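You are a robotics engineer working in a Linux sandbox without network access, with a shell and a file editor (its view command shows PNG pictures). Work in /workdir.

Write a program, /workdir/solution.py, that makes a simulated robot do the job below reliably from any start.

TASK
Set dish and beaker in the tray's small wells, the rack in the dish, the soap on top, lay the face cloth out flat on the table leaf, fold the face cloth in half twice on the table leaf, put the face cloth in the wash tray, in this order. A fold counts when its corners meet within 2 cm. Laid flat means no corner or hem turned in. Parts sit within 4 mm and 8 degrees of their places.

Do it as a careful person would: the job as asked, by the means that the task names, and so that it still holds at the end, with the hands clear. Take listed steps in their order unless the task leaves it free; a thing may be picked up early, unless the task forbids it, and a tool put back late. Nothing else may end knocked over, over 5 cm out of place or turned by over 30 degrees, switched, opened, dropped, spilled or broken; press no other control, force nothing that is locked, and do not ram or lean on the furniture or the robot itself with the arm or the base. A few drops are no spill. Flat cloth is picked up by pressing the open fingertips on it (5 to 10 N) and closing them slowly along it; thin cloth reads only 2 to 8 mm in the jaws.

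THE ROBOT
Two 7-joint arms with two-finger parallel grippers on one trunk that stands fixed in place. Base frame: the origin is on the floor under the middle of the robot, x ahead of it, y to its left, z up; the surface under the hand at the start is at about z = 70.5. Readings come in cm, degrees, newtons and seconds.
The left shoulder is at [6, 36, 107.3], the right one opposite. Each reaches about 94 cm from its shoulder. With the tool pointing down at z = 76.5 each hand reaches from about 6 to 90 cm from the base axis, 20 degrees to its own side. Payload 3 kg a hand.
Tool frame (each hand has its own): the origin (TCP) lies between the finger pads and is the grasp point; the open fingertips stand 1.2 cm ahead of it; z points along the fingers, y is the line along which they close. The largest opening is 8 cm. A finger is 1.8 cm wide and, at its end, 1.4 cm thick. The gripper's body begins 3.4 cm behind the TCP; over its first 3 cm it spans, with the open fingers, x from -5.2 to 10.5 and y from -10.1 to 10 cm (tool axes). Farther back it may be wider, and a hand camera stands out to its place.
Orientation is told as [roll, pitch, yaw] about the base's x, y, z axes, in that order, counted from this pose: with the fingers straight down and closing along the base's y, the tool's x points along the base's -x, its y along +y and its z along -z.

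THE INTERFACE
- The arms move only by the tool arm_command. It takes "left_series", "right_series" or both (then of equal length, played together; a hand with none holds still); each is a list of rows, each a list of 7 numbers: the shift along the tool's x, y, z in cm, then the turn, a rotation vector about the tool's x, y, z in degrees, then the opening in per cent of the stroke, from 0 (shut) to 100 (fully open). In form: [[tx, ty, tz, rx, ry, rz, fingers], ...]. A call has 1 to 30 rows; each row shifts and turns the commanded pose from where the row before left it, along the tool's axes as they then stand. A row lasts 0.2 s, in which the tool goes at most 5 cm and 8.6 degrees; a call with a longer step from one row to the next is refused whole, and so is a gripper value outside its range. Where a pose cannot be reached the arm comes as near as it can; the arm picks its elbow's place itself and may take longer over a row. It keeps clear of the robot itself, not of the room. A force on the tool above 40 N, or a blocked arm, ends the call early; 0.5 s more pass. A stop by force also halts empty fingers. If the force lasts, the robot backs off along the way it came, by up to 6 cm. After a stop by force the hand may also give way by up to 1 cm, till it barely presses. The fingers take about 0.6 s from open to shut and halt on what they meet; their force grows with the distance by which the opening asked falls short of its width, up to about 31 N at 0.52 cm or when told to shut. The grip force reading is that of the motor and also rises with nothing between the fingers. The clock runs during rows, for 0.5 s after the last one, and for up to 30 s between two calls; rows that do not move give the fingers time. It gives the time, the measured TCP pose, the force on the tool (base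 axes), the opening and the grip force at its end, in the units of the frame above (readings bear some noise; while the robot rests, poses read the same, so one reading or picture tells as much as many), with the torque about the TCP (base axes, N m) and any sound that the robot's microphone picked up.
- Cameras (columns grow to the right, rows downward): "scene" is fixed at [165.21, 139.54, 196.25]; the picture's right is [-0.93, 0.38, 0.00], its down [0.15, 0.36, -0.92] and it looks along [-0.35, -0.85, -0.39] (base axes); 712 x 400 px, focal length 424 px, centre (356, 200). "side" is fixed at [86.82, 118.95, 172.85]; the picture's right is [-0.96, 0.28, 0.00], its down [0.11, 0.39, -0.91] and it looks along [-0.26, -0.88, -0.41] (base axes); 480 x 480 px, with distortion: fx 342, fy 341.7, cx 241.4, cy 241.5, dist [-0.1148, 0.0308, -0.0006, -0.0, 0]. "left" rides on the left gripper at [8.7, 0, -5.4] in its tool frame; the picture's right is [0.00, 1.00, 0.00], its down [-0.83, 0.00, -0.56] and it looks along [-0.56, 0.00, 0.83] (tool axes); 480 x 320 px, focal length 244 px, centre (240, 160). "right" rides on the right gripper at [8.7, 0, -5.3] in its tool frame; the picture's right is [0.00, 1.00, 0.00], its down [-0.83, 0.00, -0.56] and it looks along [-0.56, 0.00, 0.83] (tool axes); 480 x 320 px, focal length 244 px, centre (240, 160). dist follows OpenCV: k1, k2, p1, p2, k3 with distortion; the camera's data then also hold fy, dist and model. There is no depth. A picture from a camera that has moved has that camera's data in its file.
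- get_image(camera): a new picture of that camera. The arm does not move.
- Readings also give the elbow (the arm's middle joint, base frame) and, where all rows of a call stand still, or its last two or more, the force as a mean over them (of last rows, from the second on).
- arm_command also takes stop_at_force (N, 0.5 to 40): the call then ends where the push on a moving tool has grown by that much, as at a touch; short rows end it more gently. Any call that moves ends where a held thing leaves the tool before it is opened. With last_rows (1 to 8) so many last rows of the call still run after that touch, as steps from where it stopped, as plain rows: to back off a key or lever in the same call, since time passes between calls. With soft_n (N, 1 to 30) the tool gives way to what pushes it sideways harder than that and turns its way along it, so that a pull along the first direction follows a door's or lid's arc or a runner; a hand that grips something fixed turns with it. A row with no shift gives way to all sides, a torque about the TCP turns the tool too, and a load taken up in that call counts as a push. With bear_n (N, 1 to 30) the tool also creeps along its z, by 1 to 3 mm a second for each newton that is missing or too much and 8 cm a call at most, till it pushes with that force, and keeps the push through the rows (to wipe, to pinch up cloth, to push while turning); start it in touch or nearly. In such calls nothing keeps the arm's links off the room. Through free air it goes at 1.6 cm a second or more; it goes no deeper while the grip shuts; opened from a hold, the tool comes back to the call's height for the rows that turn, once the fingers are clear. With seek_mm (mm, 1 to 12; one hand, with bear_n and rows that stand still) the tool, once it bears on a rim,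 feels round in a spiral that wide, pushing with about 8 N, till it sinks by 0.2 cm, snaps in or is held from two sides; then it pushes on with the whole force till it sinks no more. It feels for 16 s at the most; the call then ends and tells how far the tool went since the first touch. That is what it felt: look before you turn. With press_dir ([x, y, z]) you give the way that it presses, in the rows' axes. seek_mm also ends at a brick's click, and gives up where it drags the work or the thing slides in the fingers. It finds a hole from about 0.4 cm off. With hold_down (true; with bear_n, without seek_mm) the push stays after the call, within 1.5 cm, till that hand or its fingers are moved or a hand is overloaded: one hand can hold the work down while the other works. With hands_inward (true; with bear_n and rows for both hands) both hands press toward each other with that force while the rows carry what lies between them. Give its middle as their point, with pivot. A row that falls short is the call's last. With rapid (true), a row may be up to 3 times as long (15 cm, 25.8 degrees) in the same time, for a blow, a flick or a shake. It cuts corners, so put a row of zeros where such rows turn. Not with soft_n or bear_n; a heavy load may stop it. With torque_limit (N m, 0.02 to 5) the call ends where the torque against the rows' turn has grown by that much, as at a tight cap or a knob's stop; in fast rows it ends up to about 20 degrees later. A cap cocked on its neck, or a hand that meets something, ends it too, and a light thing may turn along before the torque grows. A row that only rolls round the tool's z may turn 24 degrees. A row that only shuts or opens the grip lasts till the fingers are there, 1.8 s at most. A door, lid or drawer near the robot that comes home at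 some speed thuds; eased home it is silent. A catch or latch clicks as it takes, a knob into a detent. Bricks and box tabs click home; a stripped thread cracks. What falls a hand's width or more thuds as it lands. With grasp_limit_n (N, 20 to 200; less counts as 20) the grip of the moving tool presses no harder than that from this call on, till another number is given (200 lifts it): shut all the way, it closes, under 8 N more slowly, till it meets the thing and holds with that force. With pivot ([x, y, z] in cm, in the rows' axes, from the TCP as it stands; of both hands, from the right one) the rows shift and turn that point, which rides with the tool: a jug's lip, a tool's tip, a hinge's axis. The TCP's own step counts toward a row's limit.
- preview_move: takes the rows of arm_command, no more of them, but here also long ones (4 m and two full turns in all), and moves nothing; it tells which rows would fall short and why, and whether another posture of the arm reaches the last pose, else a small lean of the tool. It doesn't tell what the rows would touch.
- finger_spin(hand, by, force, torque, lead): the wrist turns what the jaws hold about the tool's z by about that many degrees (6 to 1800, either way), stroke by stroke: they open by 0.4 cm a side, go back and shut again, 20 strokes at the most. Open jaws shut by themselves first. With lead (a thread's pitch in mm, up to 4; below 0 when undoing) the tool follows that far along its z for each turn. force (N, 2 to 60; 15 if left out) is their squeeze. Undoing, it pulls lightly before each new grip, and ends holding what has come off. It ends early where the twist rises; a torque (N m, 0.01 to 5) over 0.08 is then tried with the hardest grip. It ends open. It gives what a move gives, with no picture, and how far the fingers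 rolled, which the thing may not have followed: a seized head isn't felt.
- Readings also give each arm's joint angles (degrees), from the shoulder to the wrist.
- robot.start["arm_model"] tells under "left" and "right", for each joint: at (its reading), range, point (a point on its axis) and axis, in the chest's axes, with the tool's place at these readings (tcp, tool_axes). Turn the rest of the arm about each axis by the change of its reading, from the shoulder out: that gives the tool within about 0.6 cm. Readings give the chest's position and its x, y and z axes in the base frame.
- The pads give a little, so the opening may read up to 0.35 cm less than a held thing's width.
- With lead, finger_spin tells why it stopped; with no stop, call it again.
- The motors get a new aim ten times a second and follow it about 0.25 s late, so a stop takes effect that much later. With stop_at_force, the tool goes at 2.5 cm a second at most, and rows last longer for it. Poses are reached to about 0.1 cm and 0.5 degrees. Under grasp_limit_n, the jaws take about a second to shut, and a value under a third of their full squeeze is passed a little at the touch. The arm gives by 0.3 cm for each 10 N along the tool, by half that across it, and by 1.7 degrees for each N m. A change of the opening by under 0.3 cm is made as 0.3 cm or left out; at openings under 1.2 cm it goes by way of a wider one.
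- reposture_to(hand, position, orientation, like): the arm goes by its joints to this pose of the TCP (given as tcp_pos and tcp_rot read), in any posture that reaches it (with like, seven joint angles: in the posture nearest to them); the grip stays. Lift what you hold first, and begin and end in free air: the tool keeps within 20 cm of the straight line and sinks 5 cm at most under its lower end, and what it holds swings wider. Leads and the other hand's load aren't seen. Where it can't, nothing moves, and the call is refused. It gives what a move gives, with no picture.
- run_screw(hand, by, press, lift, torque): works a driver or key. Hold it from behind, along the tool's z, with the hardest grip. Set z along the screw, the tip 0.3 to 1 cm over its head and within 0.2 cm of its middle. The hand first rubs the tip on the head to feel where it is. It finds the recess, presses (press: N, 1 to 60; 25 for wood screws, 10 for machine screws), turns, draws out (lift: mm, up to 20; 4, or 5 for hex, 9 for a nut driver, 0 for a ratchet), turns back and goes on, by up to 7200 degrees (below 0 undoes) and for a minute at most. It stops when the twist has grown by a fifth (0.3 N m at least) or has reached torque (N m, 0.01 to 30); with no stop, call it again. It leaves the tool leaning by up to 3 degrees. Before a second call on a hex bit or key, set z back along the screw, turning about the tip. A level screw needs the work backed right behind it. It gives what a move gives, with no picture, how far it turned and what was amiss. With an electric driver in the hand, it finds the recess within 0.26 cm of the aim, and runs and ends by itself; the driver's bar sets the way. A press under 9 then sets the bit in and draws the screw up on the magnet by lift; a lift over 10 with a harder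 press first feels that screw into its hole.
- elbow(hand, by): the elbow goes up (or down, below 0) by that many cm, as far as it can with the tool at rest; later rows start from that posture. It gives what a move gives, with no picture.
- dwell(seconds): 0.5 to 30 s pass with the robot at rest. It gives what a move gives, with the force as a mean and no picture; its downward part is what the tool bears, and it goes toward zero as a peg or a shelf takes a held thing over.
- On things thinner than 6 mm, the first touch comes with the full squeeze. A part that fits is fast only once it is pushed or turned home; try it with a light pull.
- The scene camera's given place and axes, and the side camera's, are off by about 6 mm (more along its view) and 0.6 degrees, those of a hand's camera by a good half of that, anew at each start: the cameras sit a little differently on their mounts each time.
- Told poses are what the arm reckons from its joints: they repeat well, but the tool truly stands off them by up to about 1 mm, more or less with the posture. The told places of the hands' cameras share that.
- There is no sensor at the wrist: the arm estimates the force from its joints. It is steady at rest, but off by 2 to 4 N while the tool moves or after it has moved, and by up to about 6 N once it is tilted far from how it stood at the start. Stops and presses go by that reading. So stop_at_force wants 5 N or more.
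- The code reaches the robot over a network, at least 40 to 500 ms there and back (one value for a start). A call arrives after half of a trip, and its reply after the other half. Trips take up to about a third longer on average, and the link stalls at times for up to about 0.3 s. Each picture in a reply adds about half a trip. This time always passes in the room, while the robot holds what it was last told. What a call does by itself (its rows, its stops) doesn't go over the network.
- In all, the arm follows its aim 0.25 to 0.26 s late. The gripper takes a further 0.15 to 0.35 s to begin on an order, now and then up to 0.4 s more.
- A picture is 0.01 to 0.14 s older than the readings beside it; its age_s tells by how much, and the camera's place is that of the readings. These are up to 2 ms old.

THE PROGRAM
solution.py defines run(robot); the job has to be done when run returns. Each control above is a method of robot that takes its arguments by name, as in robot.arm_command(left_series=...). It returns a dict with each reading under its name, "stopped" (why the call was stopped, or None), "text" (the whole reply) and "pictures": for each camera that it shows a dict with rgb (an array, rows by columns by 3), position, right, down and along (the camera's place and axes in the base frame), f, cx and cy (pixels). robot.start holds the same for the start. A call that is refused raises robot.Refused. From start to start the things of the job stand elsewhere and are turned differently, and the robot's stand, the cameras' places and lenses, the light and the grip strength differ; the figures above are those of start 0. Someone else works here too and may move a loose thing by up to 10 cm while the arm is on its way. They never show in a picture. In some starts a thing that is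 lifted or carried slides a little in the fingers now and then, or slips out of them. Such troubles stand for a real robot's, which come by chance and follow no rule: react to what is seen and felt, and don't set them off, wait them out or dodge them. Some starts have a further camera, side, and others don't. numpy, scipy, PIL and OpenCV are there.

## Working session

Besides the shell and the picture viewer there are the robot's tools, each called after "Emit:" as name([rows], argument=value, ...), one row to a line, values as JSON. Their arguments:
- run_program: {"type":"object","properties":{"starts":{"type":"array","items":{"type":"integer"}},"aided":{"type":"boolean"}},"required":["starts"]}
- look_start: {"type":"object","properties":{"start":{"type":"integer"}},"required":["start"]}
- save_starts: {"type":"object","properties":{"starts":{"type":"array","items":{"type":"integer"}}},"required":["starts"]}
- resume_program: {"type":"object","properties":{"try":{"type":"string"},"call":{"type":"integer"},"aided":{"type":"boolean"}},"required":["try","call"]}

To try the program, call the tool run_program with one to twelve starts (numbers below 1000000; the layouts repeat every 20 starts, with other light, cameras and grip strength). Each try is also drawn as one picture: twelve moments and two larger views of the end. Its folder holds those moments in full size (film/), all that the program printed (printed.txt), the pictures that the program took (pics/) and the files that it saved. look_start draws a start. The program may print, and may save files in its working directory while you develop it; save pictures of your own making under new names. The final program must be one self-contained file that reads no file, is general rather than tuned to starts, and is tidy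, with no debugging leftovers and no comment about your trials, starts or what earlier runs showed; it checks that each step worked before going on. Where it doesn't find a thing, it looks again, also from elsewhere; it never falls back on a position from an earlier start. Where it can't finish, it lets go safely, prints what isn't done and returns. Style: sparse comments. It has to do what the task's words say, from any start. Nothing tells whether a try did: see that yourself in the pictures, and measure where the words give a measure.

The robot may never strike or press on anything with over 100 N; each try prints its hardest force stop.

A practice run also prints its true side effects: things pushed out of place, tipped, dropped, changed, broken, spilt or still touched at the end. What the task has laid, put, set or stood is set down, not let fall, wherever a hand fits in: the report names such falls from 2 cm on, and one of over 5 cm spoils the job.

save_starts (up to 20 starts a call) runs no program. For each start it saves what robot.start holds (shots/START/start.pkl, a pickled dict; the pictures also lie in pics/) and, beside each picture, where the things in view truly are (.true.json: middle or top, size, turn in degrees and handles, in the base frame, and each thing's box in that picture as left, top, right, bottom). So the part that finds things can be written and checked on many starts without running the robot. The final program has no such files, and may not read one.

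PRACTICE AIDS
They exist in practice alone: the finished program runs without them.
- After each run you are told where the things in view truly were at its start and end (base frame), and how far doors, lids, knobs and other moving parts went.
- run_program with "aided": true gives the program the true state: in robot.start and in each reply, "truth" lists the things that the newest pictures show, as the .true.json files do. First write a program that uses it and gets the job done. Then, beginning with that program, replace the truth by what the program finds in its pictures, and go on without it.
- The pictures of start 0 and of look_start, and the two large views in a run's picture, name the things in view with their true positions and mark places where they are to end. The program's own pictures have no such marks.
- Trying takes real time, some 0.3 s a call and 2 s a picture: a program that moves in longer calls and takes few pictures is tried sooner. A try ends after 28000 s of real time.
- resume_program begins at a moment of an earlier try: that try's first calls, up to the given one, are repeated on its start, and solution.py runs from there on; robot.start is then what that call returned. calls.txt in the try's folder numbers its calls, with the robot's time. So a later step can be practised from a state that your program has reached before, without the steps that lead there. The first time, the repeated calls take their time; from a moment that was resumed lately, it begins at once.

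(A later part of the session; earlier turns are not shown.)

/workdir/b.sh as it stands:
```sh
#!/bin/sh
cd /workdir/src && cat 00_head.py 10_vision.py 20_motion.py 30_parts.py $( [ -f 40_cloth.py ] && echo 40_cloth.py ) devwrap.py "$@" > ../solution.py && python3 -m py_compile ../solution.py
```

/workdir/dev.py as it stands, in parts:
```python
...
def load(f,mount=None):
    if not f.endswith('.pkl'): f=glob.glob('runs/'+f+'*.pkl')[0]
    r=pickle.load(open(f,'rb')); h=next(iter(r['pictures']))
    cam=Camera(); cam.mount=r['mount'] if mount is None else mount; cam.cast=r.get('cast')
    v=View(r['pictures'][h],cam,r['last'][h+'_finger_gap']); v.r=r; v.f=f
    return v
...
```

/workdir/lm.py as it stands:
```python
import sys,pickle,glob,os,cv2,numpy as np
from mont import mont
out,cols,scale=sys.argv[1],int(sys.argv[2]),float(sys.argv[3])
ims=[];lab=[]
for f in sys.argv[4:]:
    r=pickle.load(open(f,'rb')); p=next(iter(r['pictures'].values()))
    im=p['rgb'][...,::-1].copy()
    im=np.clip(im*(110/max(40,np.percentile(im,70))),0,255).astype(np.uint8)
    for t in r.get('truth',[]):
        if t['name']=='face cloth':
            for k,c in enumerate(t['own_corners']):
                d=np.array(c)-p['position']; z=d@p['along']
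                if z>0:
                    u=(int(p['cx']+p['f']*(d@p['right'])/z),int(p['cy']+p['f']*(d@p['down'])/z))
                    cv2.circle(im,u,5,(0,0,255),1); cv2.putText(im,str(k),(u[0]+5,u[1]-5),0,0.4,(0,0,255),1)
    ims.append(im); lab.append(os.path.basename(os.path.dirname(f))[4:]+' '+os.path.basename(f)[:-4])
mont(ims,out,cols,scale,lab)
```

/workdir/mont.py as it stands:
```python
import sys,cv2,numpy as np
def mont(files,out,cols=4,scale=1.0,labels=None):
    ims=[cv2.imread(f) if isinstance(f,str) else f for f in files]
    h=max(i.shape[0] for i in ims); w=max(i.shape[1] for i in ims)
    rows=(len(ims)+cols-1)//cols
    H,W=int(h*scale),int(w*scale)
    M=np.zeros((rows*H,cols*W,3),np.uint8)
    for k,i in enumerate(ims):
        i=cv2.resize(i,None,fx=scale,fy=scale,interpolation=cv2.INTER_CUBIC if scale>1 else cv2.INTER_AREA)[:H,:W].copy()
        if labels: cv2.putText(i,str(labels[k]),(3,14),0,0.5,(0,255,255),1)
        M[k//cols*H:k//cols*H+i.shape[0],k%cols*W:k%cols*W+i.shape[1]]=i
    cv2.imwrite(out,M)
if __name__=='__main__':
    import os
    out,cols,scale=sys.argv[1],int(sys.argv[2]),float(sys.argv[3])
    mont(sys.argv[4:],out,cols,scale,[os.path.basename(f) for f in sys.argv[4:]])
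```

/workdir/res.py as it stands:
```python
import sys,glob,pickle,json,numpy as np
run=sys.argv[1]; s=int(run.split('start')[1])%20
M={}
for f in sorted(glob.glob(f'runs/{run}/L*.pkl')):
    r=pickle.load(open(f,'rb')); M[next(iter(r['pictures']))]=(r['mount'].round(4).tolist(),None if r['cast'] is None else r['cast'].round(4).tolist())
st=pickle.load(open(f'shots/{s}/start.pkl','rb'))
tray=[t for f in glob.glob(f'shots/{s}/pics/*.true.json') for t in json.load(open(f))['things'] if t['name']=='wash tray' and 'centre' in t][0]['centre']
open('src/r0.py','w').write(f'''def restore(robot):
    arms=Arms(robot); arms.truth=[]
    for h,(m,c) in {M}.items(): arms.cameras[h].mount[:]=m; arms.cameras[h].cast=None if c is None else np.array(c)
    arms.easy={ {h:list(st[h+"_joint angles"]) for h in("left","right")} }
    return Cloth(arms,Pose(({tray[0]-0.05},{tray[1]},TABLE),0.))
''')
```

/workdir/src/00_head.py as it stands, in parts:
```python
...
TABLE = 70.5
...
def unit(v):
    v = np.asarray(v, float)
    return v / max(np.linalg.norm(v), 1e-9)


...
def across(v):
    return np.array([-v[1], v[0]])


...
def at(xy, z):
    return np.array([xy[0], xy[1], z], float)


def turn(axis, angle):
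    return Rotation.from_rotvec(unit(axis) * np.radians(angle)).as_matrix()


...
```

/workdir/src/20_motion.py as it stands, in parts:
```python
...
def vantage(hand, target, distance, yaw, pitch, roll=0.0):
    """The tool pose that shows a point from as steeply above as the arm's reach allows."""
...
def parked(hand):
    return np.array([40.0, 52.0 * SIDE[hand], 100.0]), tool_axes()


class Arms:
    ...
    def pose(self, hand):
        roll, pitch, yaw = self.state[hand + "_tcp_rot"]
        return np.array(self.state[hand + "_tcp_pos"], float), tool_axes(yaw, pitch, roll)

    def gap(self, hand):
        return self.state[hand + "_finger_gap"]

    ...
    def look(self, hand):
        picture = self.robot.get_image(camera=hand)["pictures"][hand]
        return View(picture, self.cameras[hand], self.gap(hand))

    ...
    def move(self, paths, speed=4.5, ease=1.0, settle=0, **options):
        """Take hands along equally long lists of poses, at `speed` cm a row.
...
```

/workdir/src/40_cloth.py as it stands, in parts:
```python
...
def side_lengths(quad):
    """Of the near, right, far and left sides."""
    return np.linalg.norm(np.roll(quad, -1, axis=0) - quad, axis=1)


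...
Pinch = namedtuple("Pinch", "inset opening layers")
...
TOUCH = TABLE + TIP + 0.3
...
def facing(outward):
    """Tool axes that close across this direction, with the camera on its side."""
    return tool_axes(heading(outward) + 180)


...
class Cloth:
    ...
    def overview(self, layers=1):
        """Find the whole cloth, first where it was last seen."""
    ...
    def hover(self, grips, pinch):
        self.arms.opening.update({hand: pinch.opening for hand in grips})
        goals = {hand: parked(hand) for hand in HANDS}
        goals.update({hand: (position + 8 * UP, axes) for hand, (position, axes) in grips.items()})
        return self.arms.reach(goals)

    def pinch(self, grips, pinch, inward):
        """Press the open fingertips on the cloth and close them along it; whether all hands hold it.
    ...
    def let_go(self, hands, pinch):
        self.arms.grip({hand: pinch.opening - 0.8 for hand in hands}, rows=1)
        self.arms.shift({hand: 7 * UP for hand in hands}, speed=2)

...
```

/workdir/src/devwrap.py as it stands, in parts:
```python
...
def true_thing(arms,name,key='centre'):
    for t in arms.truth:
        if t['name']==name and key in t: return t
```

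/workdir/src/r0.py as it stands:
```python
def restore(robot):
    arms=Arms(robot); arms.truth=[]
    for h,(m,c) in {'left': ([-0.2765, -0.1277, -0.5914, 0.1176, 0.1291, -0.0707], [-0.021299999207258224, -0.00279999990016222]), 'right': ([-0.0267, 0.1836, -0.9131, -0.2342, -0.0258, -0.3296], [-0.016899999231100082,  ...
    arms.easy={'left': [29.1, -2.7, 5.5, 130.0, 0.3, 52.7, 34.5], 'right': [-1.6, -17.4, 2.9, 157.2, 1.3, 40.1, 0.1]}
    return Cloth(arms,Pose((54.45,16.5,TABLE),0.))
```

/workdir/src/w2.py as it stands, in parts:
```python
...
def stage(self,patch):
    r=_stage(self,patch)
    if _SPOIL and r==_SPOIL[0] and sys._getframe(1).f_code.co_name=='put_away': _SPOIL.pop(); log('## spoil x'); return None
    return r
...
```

```bash
cd /workdir
R=runs/039_start; python3 lm.py v/a.png 4 0.8 ${R}26/L081*  ${R}26/L083* ${R}27/L043* ${R}27/L045* ${R}32/L099* ${R}32/L101* ${R}36/L045* ${R}36/L047* ${R}44/L048* ${R}44/L050* ${R}44/L105* ${R}44/L107*; grep -h "passed its\|blocked" runs/039*/log.txt | cut -c1-190
```

```text
  t477 carry-move 21  ('l', [55.28, -5.12, 97.9], [0.1, 0.4, -53.1], [0.8, 0.5, -0.8], 0.59) ('r', [56.51, -26.27, 98.03], [-0.1, 0.3, 40.0], [0.4, 1.0, -0.7], 0.37) stopped in row 16 (left 
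  t1861 pinch-grip 6 {'bear_n': 7} ('l', [30.64, -6.83, 71.76], [0.0, 0.0, -45.9], [-0.1, 1.2, 0.9], 2.05) ('r', [30.64, -32.54, 72.46], [0.6, 9.6, 26.8], [-0.5, 0.6, 4.4], 2.11) stopped in 
  t1862 pinch-grip 3 {'bear_n': 7} ('l', [30.62, -6.87, 71.76], [0.0, -0.1, -46.0], [-1.4, 2.1, 6.9], 0.65) ('r', [30.6, -32.51, 72.49], [0.7, 9.4, 26.9], [-2.1, 1.1, 3.9], 0.74) stopped in 
  t1133 pinch-grip 6 {'bear_n': 7} ('l', [48.59, 1.0, 72.11], [0.4, -0.2, -76.2], [-0.8, -0.7, 3.2], 1.1) ('r', [39.18, -22.59, 72.68], [-0.1, -0.1, -14.8], [-0.8, 0.9, 2.0], 1.29) stopped i
  t190 pinch-grip 4 {'bear_n': 7} ('l', [41.13, 0.71, 71.74], [0.0, 0.0, -74.7], [-0.7, 0.1, -1.2], 3.83) stopped in row 4 (left hand): the force on the tool passed its limit at 40 N (the re
  t191 pinch-grip 6 {'bear_n': 7} ('l', [41.2, 0.7, 71.73], [0.0, 0.0, -74.8], [-0.2, -0.8, -0.9], 2.45) stopped in row 3 (left hand): the force on the tool passed its limit at 40 N (the rea
  t193 pinch-grip 3 {'bear_n': 7} ('l', [41.41, 0.58, 71.75], [0.0, 0.0, -74.8], [0.3, -0.8, -1.5], 0.92) stopped in row 2 (left hand): the force on the tool passed its limit at 40 N (the re
  t639 pinch-grip 6 {'bear_n': 7} ('r', [50.92, -40.92, 71.71], [0.0, 0.1, 75.1], [-0.2, -1.0, 1.0], 1.58) stopped in row 5 (right hand): the force on the tool passed its limit at 40 N (the 
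  t641 pinch-grip 3 {'bear_n': 7} ('r', [50.97, -40.94, 71.8], [0.0, 0.0, 75.1], [1.7, -1.1, 2.3], 0.58) stopped in row 3 (right hand): the force on the tool passed its limit at 40 N (the re
  t2162 pinch-grip 3 {'bear_n': 7} ('l', [69.13, -6.16, 72.54], [0.3, 0.2, -141.8], [0.8, 0.4, -0.7], 0.7) ('r', [70.92, -30.74, 71.7], [0.1, -0.1, 139.5], [0.8, -0.6, 1.5], 0.5) stopped in 
  t2302 pinch-grip 6 {'bear_n': 7} ('l', [68.95, -6.88, 72.36], [0.7, 0.0, -150.7], [-0.1, 1.4, 2.1], 1.76) ('r', [69.35, -33.06, 71.72], [0.0, 0.1, 135.4], [0.4, -2.1, -1.2], 1.28) stopped 
  t2303 pinch-grip 3 {'bear_n': 7} ('l', [69.03, -7.01, 72.33], [1.0, 0.0, -150.7], [-0.1, 1.8, 0.5], 0.7) ('r', [69.52, -32.99, 71.73], [0.0, 0.2, 135.5], [0.2, -1.2, -1.0], 0.7) stopped in
  t2571 pinch-grip 6 {'bear_n': 7} ('l', [42.48, -6.06, 72.42], [0.7, -0.1, -36.7], [0.8, 0.0, 2.7], 1.6) ('r', [41.47, -26.51, 72.04], [-0.3, 0.0, 43.3], [-0.1, 1.6, 3.2], 1.71) stopped in 
  t182 pinch-grip 3 {'bear_n': 7} ('l', [31.14, 2.0, 71.71], [0.0, 0.0, -88.8], [0.6, 0.7, 3.1], 0.58) stopped in row 2 (left hand): the force on the tool passed its limit at 40 N (the readi
  t618 shift-move 5  ('r', [23.49, -14.05, 70.36], [-0.9, 0.4, -46.5], [-5.9, -1.1, 1.2], 2.35) stopped in row 1 (right hand): the arm was blocked (hand on the robot's body); the command
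  t619 travel-move 19  ('l', [40.32, 51.99, 99.75], [-0.3, -0.3, -0.3], [-0.3, -1.1, -0.6], 7.96) ('r', [22.14, -14.59, 71.81], [-3.3, 1.4, -45.6], [-16.8, -11.6, 7.9], 6.53) stopped in row 
```

View /workdir/v/a.png

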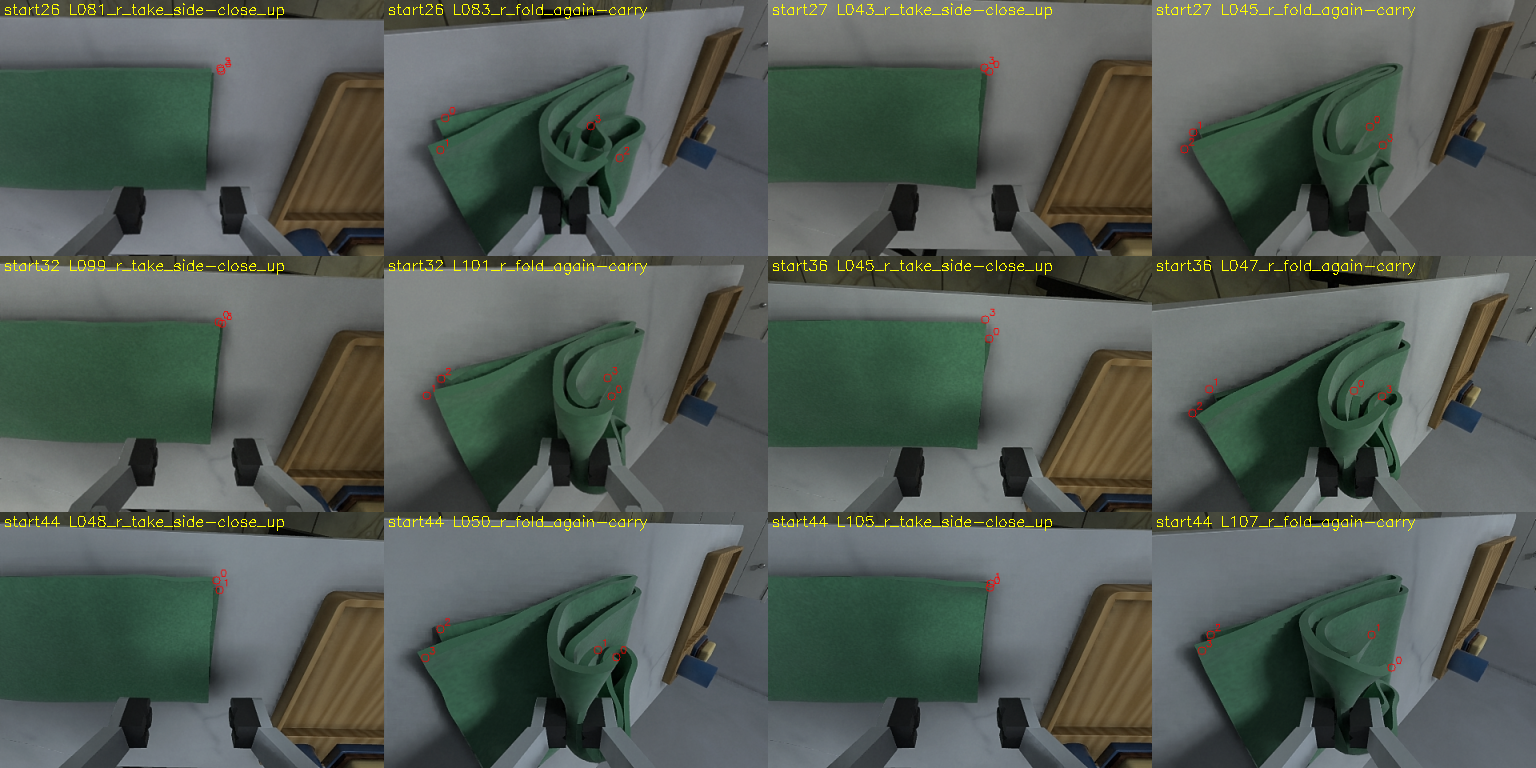

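```bash
cd /workdir && n=$(grep -n "hand on the robot's body" runs/039_start53/log.txt | head -1 | cut -d: -f1); sed -n $((n-11)),$((n+4))p runs/039_start53/log.txt | cut -c1-250; R=runs/039_start; python3 - <<'EOF'
import glob,re,pickle,ast
import numpy as np,cv2
from mont import mont
ims=[];lab=[]
for s,n in((26,85),(27,47),(27,128),(32,103),(35,171),(36,49),(36,188),(37,70),(44,52),(44,109),(44,172),(27,244)):
    r=pickle.load(open(glob.glob('runs/039_start%d/L%03d*'%(s,n-1))[0],'rb')); p=next(iter(r['pictures'].values()))
    t=[t for t in r['truth'] if t['name']=='face cloth'][0]; d=np.array(t['centre'])-p['position']; z=d@p['along']; u=(p['cx']+p['f']*(d@p['right'])/z,p['cy']+p['f']*(d@p['down'])/z)
    im=p['rgb'][...,::-1]; im=np.clip(im*(130/max(40,np.percentile(im,70))),0,255).astype(np.uint8)
    ims.append(cv2.resize(cv2.getRectSubPix(np.ascontiguousarray(im),(130,130),u),None,fx=2,fy=2,interpolation=cv2.INTER_CUBIC)); lab.append('%d n%d top%.1f'%(s,n,t['top_z']-70.5))
mont(ims,'v/a.png',6,1.0,lab)
EOF
grep -h "## overview" runs/039_start27/log.txt | tail -2 | cut -c1-220
```

```text
look 86 right overview-views_of 
## overview n86 area 437 [[23.2, -11.4], [28.7, -32.4], [37.7, -44.6], [49.9, -22.7]] [21.7, 15.1, 25.1, 29.1] misfit 1.6 ruck 3.3 stage None TRUE ([[46.9, -26.2, 70.8], [22.9, -11.8, 69.7], [49.5, -23.5, 70.8], [39.1, -45.1, 71.9]], 0.49)
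## best_pair 5.3 {'left': '(49.5,-23.4 a95 f0.0)', 'right': '(35.9,-41.4 a193 f3.1)'} ['(38.9,-45.0 a44 f3.8)', '(49.5,-23.4 a95 f0.0)', '(23.3,-11.9 a55 f2.4)']
  t598 travel-move 17  ('l', [40.32, 52.01, 99.72], [-0.3, -0.3, -0.3], [0.7, 0.4, 0.8], 7.96) ('r', [24.58, -13.62, 80.06], [-6.6, -1.7, -53.9], [0.4, 1.5, -0.6], 3.26) 
look 87 right take_corners-close_up 
  t600 pinch-move 4  ('r', [23.91, -13.31, 75.19], [-0.7, -0.2, -46.7], [-1.6, -0.9, -0.8], 3.26) 
  t602 pinch-move 6 {'stop_at_force': 12} ('r', [24.03, -13.35, 72.68], [-0.3, 0.2, -46.7], [0.7, 1.1, -1.2], 3.26) 
  t603 pinch-grip 4 {'bear_n': 7} ('r', [24.01, -13.33, 71.93], [-0.1, 0.2, -46.8], [0.3, -0.5, 4.1], 3.23) 
  t605 pinch-grip 6 {'bear_n': 7} ('r', [24.18, -13.24, 71.76], [-0.1, 0.4, -46.5], [-0.3, 5.3, 6.7], 1.22) 
  t612 pinch-grip 3 {'bear_n': 7} ('r', [24.15, -13.5, 70.33], [0.0, 0.2, -46.7], [1.0, -0.2, -0.4], 0.0) 
  t618 let_go-grip 1  ('r', [23.67, -13.92, 70.35], [-0.6, 0.4, -46.5], [-15.8, -11.2, 3.1], 1.97) 
  t618 shift-move 5  ('r', [23.49, -14.05, 70.36], [-0.9, 0.4, -46.5], [-5.9, -1.1, 1.2], 2.35) stopped in row 1 (right hand): the arm was blocked (hand on the robot's body); the command
## take_corners False {'right': ('(23.3,-11.9 a55 f2.4)', 2.35)}
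## shake_out None t618
  t619 travel-move 19  ('l', [40.32, 51.99, 99.75], [-0.3, -0.3, -0.3], [-0.3, -1.1, -0.6], 7.96) ('r', [22.14, -14.59, 71.81], [-3.3, 1.4, -45.6], [-16.8, -11.6, 7.9], 6.53) stopped in row 3 (right hand): the force on the tool passed its limit at 46
  t620 reach-move 2  ('l', [41.97, 51.98, 99.69], [-0.3, -0.3, -0.3], [-1.0, -0.1, -1.2], 7.96) 
## overview n242 area 231 [[44.8, -3.1], [45.0, -19.0], [59.7, -18.2], [59.9, -3.5]] [15.9, 14.7, 14.8, 15.1] misfit 0.7 ruck 1.2 stage 2 TRUE ([[45.1, -18.9, 72.0], [45.2, -17.6, 72.6], [44.7, -17.5, 70.8], [45.2, -18.6
## overview n245 area 206 [[47.8, 37.8], [48.0, 24.2], [63.0, 24.9], [62.6, 38.4]] [13.6, 15.1, 13.6, 14.8] misfit 0.6 ruck 0.2 stage None TRUE ([[48.3, 23.9, 72.5], [48.2, 25.3, 73.2], [48.1, 24.9, 71.4], [48.5, 24.1, 7
```

View /workdir/v/a.png

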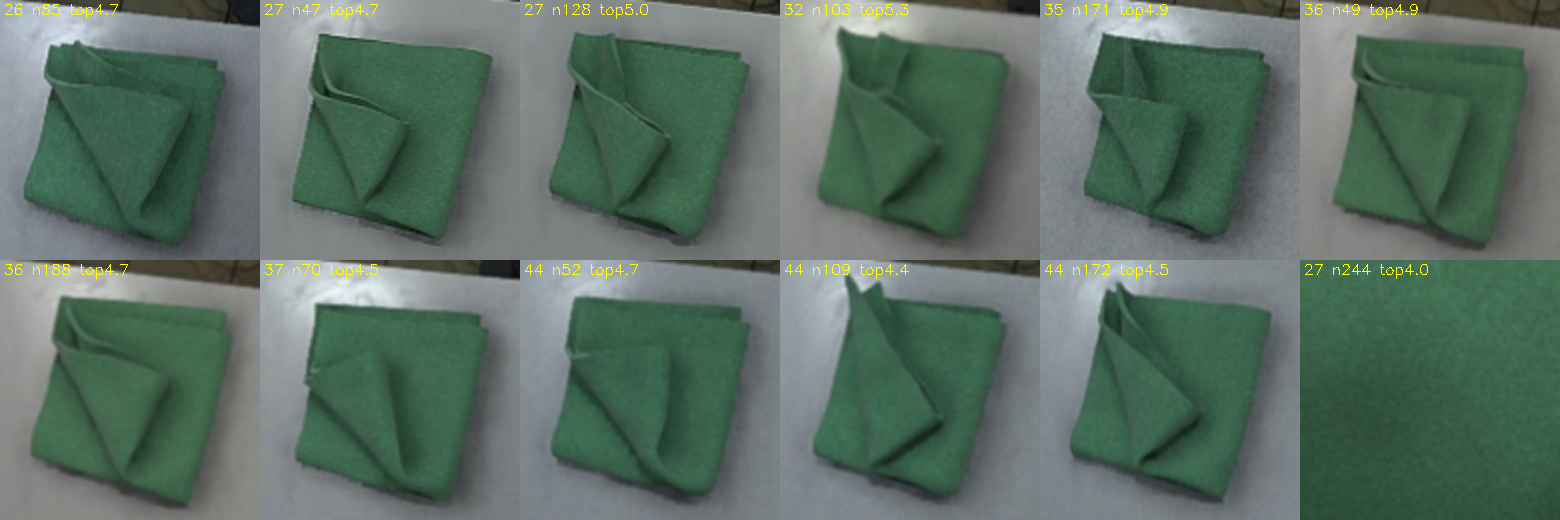

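```bash
cd /workdir && cat > src/e15.py <<'EOF'
import os
RUN=int(os.path.basename(os.getcwd())[:3])
def tc(arms): return np.array(true_thing(arms,'face cloth','own_corners')['own_corners'])
ST=((0,18.5),(1.5,12.5),(7,11.7),(12,8.5),(16,5),(18.5,3.5))
VAR={40:dict(op=5.5,off=0.0,st=ST,tilt=0)}
def run(robot):
    v=VAR[RUN]; cl=restore(robot); arms=cl.arms
    quad=np.array([[40.0,-4.4],[40.5,-34.7],[54.9,-34.0],[55.0,-4.1]])
    pin=Pinch(0,v['op'],2)
    left = unit(quad[0] + quad[3] - quad[1] - quad[2]); near=across(left)
    axes=facing(near); mid=quad.mean(0)
    G={'right':(at(mid+v['off']*left+v.get('xo',0)*near,TOUCH),axes)}
    cl.hover(G,pin); arms.look('right'); C0=tc(arms)
    idx=sorted(range(4),key=lambda k:(C0[k,1]<-20,C0[k,2]))
    ok=cl.pinch(G,pin,{'right':np.zeros(2)}); arms.look('right')
    def rel():
        C=tc(arms)[idx]; return (C-C[0]).round(1)[1:].tolist()
    p,ax=arms.pose('right'); print(ok,arms.gap('right'))
    st=v['st']; P=[(at(mid+(w-9)*left,TABLE+z),turn(at(near,0),v['tilt']*k/(len(st)-1))@ax) for k,(w,z) in enumerate(st)]
    arms.move({'right':[(at(p,TABLE+st[0][1]-1),ax),P[0]]},speed=2.2,settle=2)
    if v.get('see',1):
        arms.move({'left':[vantage('left',at(mid-9*left,TABLE+7),34,-60,-15)]}); arms.look('left'); print('hang',rel(),tc(arms)[:,2].min()); arms.move({'left':[parked('left')]})
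    ok=arms.move({'right':P[1:]},speed=2.2); arms.look('right'); print(ok,arms.gap('right'),'over',rel())
    cl.let_go(['right'],pin); cl.middle=mid+3*left; P=cl.overview(4); print('end Bl,Ar,Br',rel(),'ruck %.1f'%P.rucked,cl.stage(P),side_lengths(P.quad()[0]).round(1),round(P.area))
EOF
python3 res.py 027_start24 && ./b.sh r0.py clog.py e15.py
```

```text
(no output)
```

Emit:
resume_program(try="027_start24", call=159, aided=true)

```text
start 24: the program ran to its end; ended at 311 s after 19 calls; force stops 3, the hardest at 40 N; side effects: none; picture: runs/040_start24/film.png
truly, at the start (base frame, cm): soap dish middle [69.0, -5.7, 71.7], turned -103.0 degrees; soap rack middle [66.1, -28.9, 71.3], turned 17.0 degrees; bar of soap middle [60.0, -15.1, 71.6], turned -104.0 degrees; beaker middle [56.9, 0.9, 74.5], turned -102.0 degrees; face cloth middle [45.9, -8.1, 72.9], its own corners [[41.3, 4.0, 70.8], [39.1, -6.8, 70.8], [49.2, -21.7, 70.8], [44.8, 1.6, 75.7]], 27% lying open; table leaf top [55.5, -29.5, 70.5], turned -90.0 degrees; wash tray top [50.5, 16.5, 71.1], turned -90.0 degrees; wash tray middle [54.5, 16.5, 71.5], turned -90.0 degrees
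truly, at the end (base frame, cm): soap dish middle [65.0, 20.5, 72.3], turned -90.0 degrees; soap rack middle [65.0, 20.5, 73.1], turned 90.0 degrees; bar of soap middle [65.0, 20.6, 75.0], turned -90.0 degrees; beaker middle [64.9, 10.8, 75.1], turned -108.0 degrees; face cloth middle [47.5, -14.7, 71.9], its own corners [[39.9, -19.5, 70.8], [41.8, -24.3, 70.8], [40.4, -22.0, 71.6], [40.8, -22.5, 72.9]], 27% lying open; table leaf top [55.5, -29.5, 70.5], turned -90.0 degrees; wash tray top [50.5, 16.5, 71.1], turned -90.0 degrees; wash tray middle [54.5, 16.5, 71.5], turned -90.0 degrees; cotton wipe middle [84.0, -33.3, 70.7], its own corners [[79.9, -38.3, 70.6], [86.4, -39.0, 70.8], [88.0, -28.3, 70.6], [81.5, -27.6, 70.7]], 100% lying open
True 0.85
hang [[0.0, 2.9, 3.3], [-1.1, -1.6, 3.1], [0.2, -3.8, 3.2]] 71.7
True 0.85 over [[-1.8, 4.7, 0.0], [-1.3, 2.2, 0.7], [-1.0, 1.7, 2.0]]
end Bl,Ar,Br [[-1.9, 4.8, 0.0], [-1.4, 2.3, 0.8], [-1.0, 1.8, 2.1]] ruck 0.7 None [17.8 14.7 12.8 15.4] 229
```

```bash
cd /workdir; python3 lm.py v/a.png 3 0.9 runs/040_start24/L00[1-5]*.pkl
```

```text
(no output)
```

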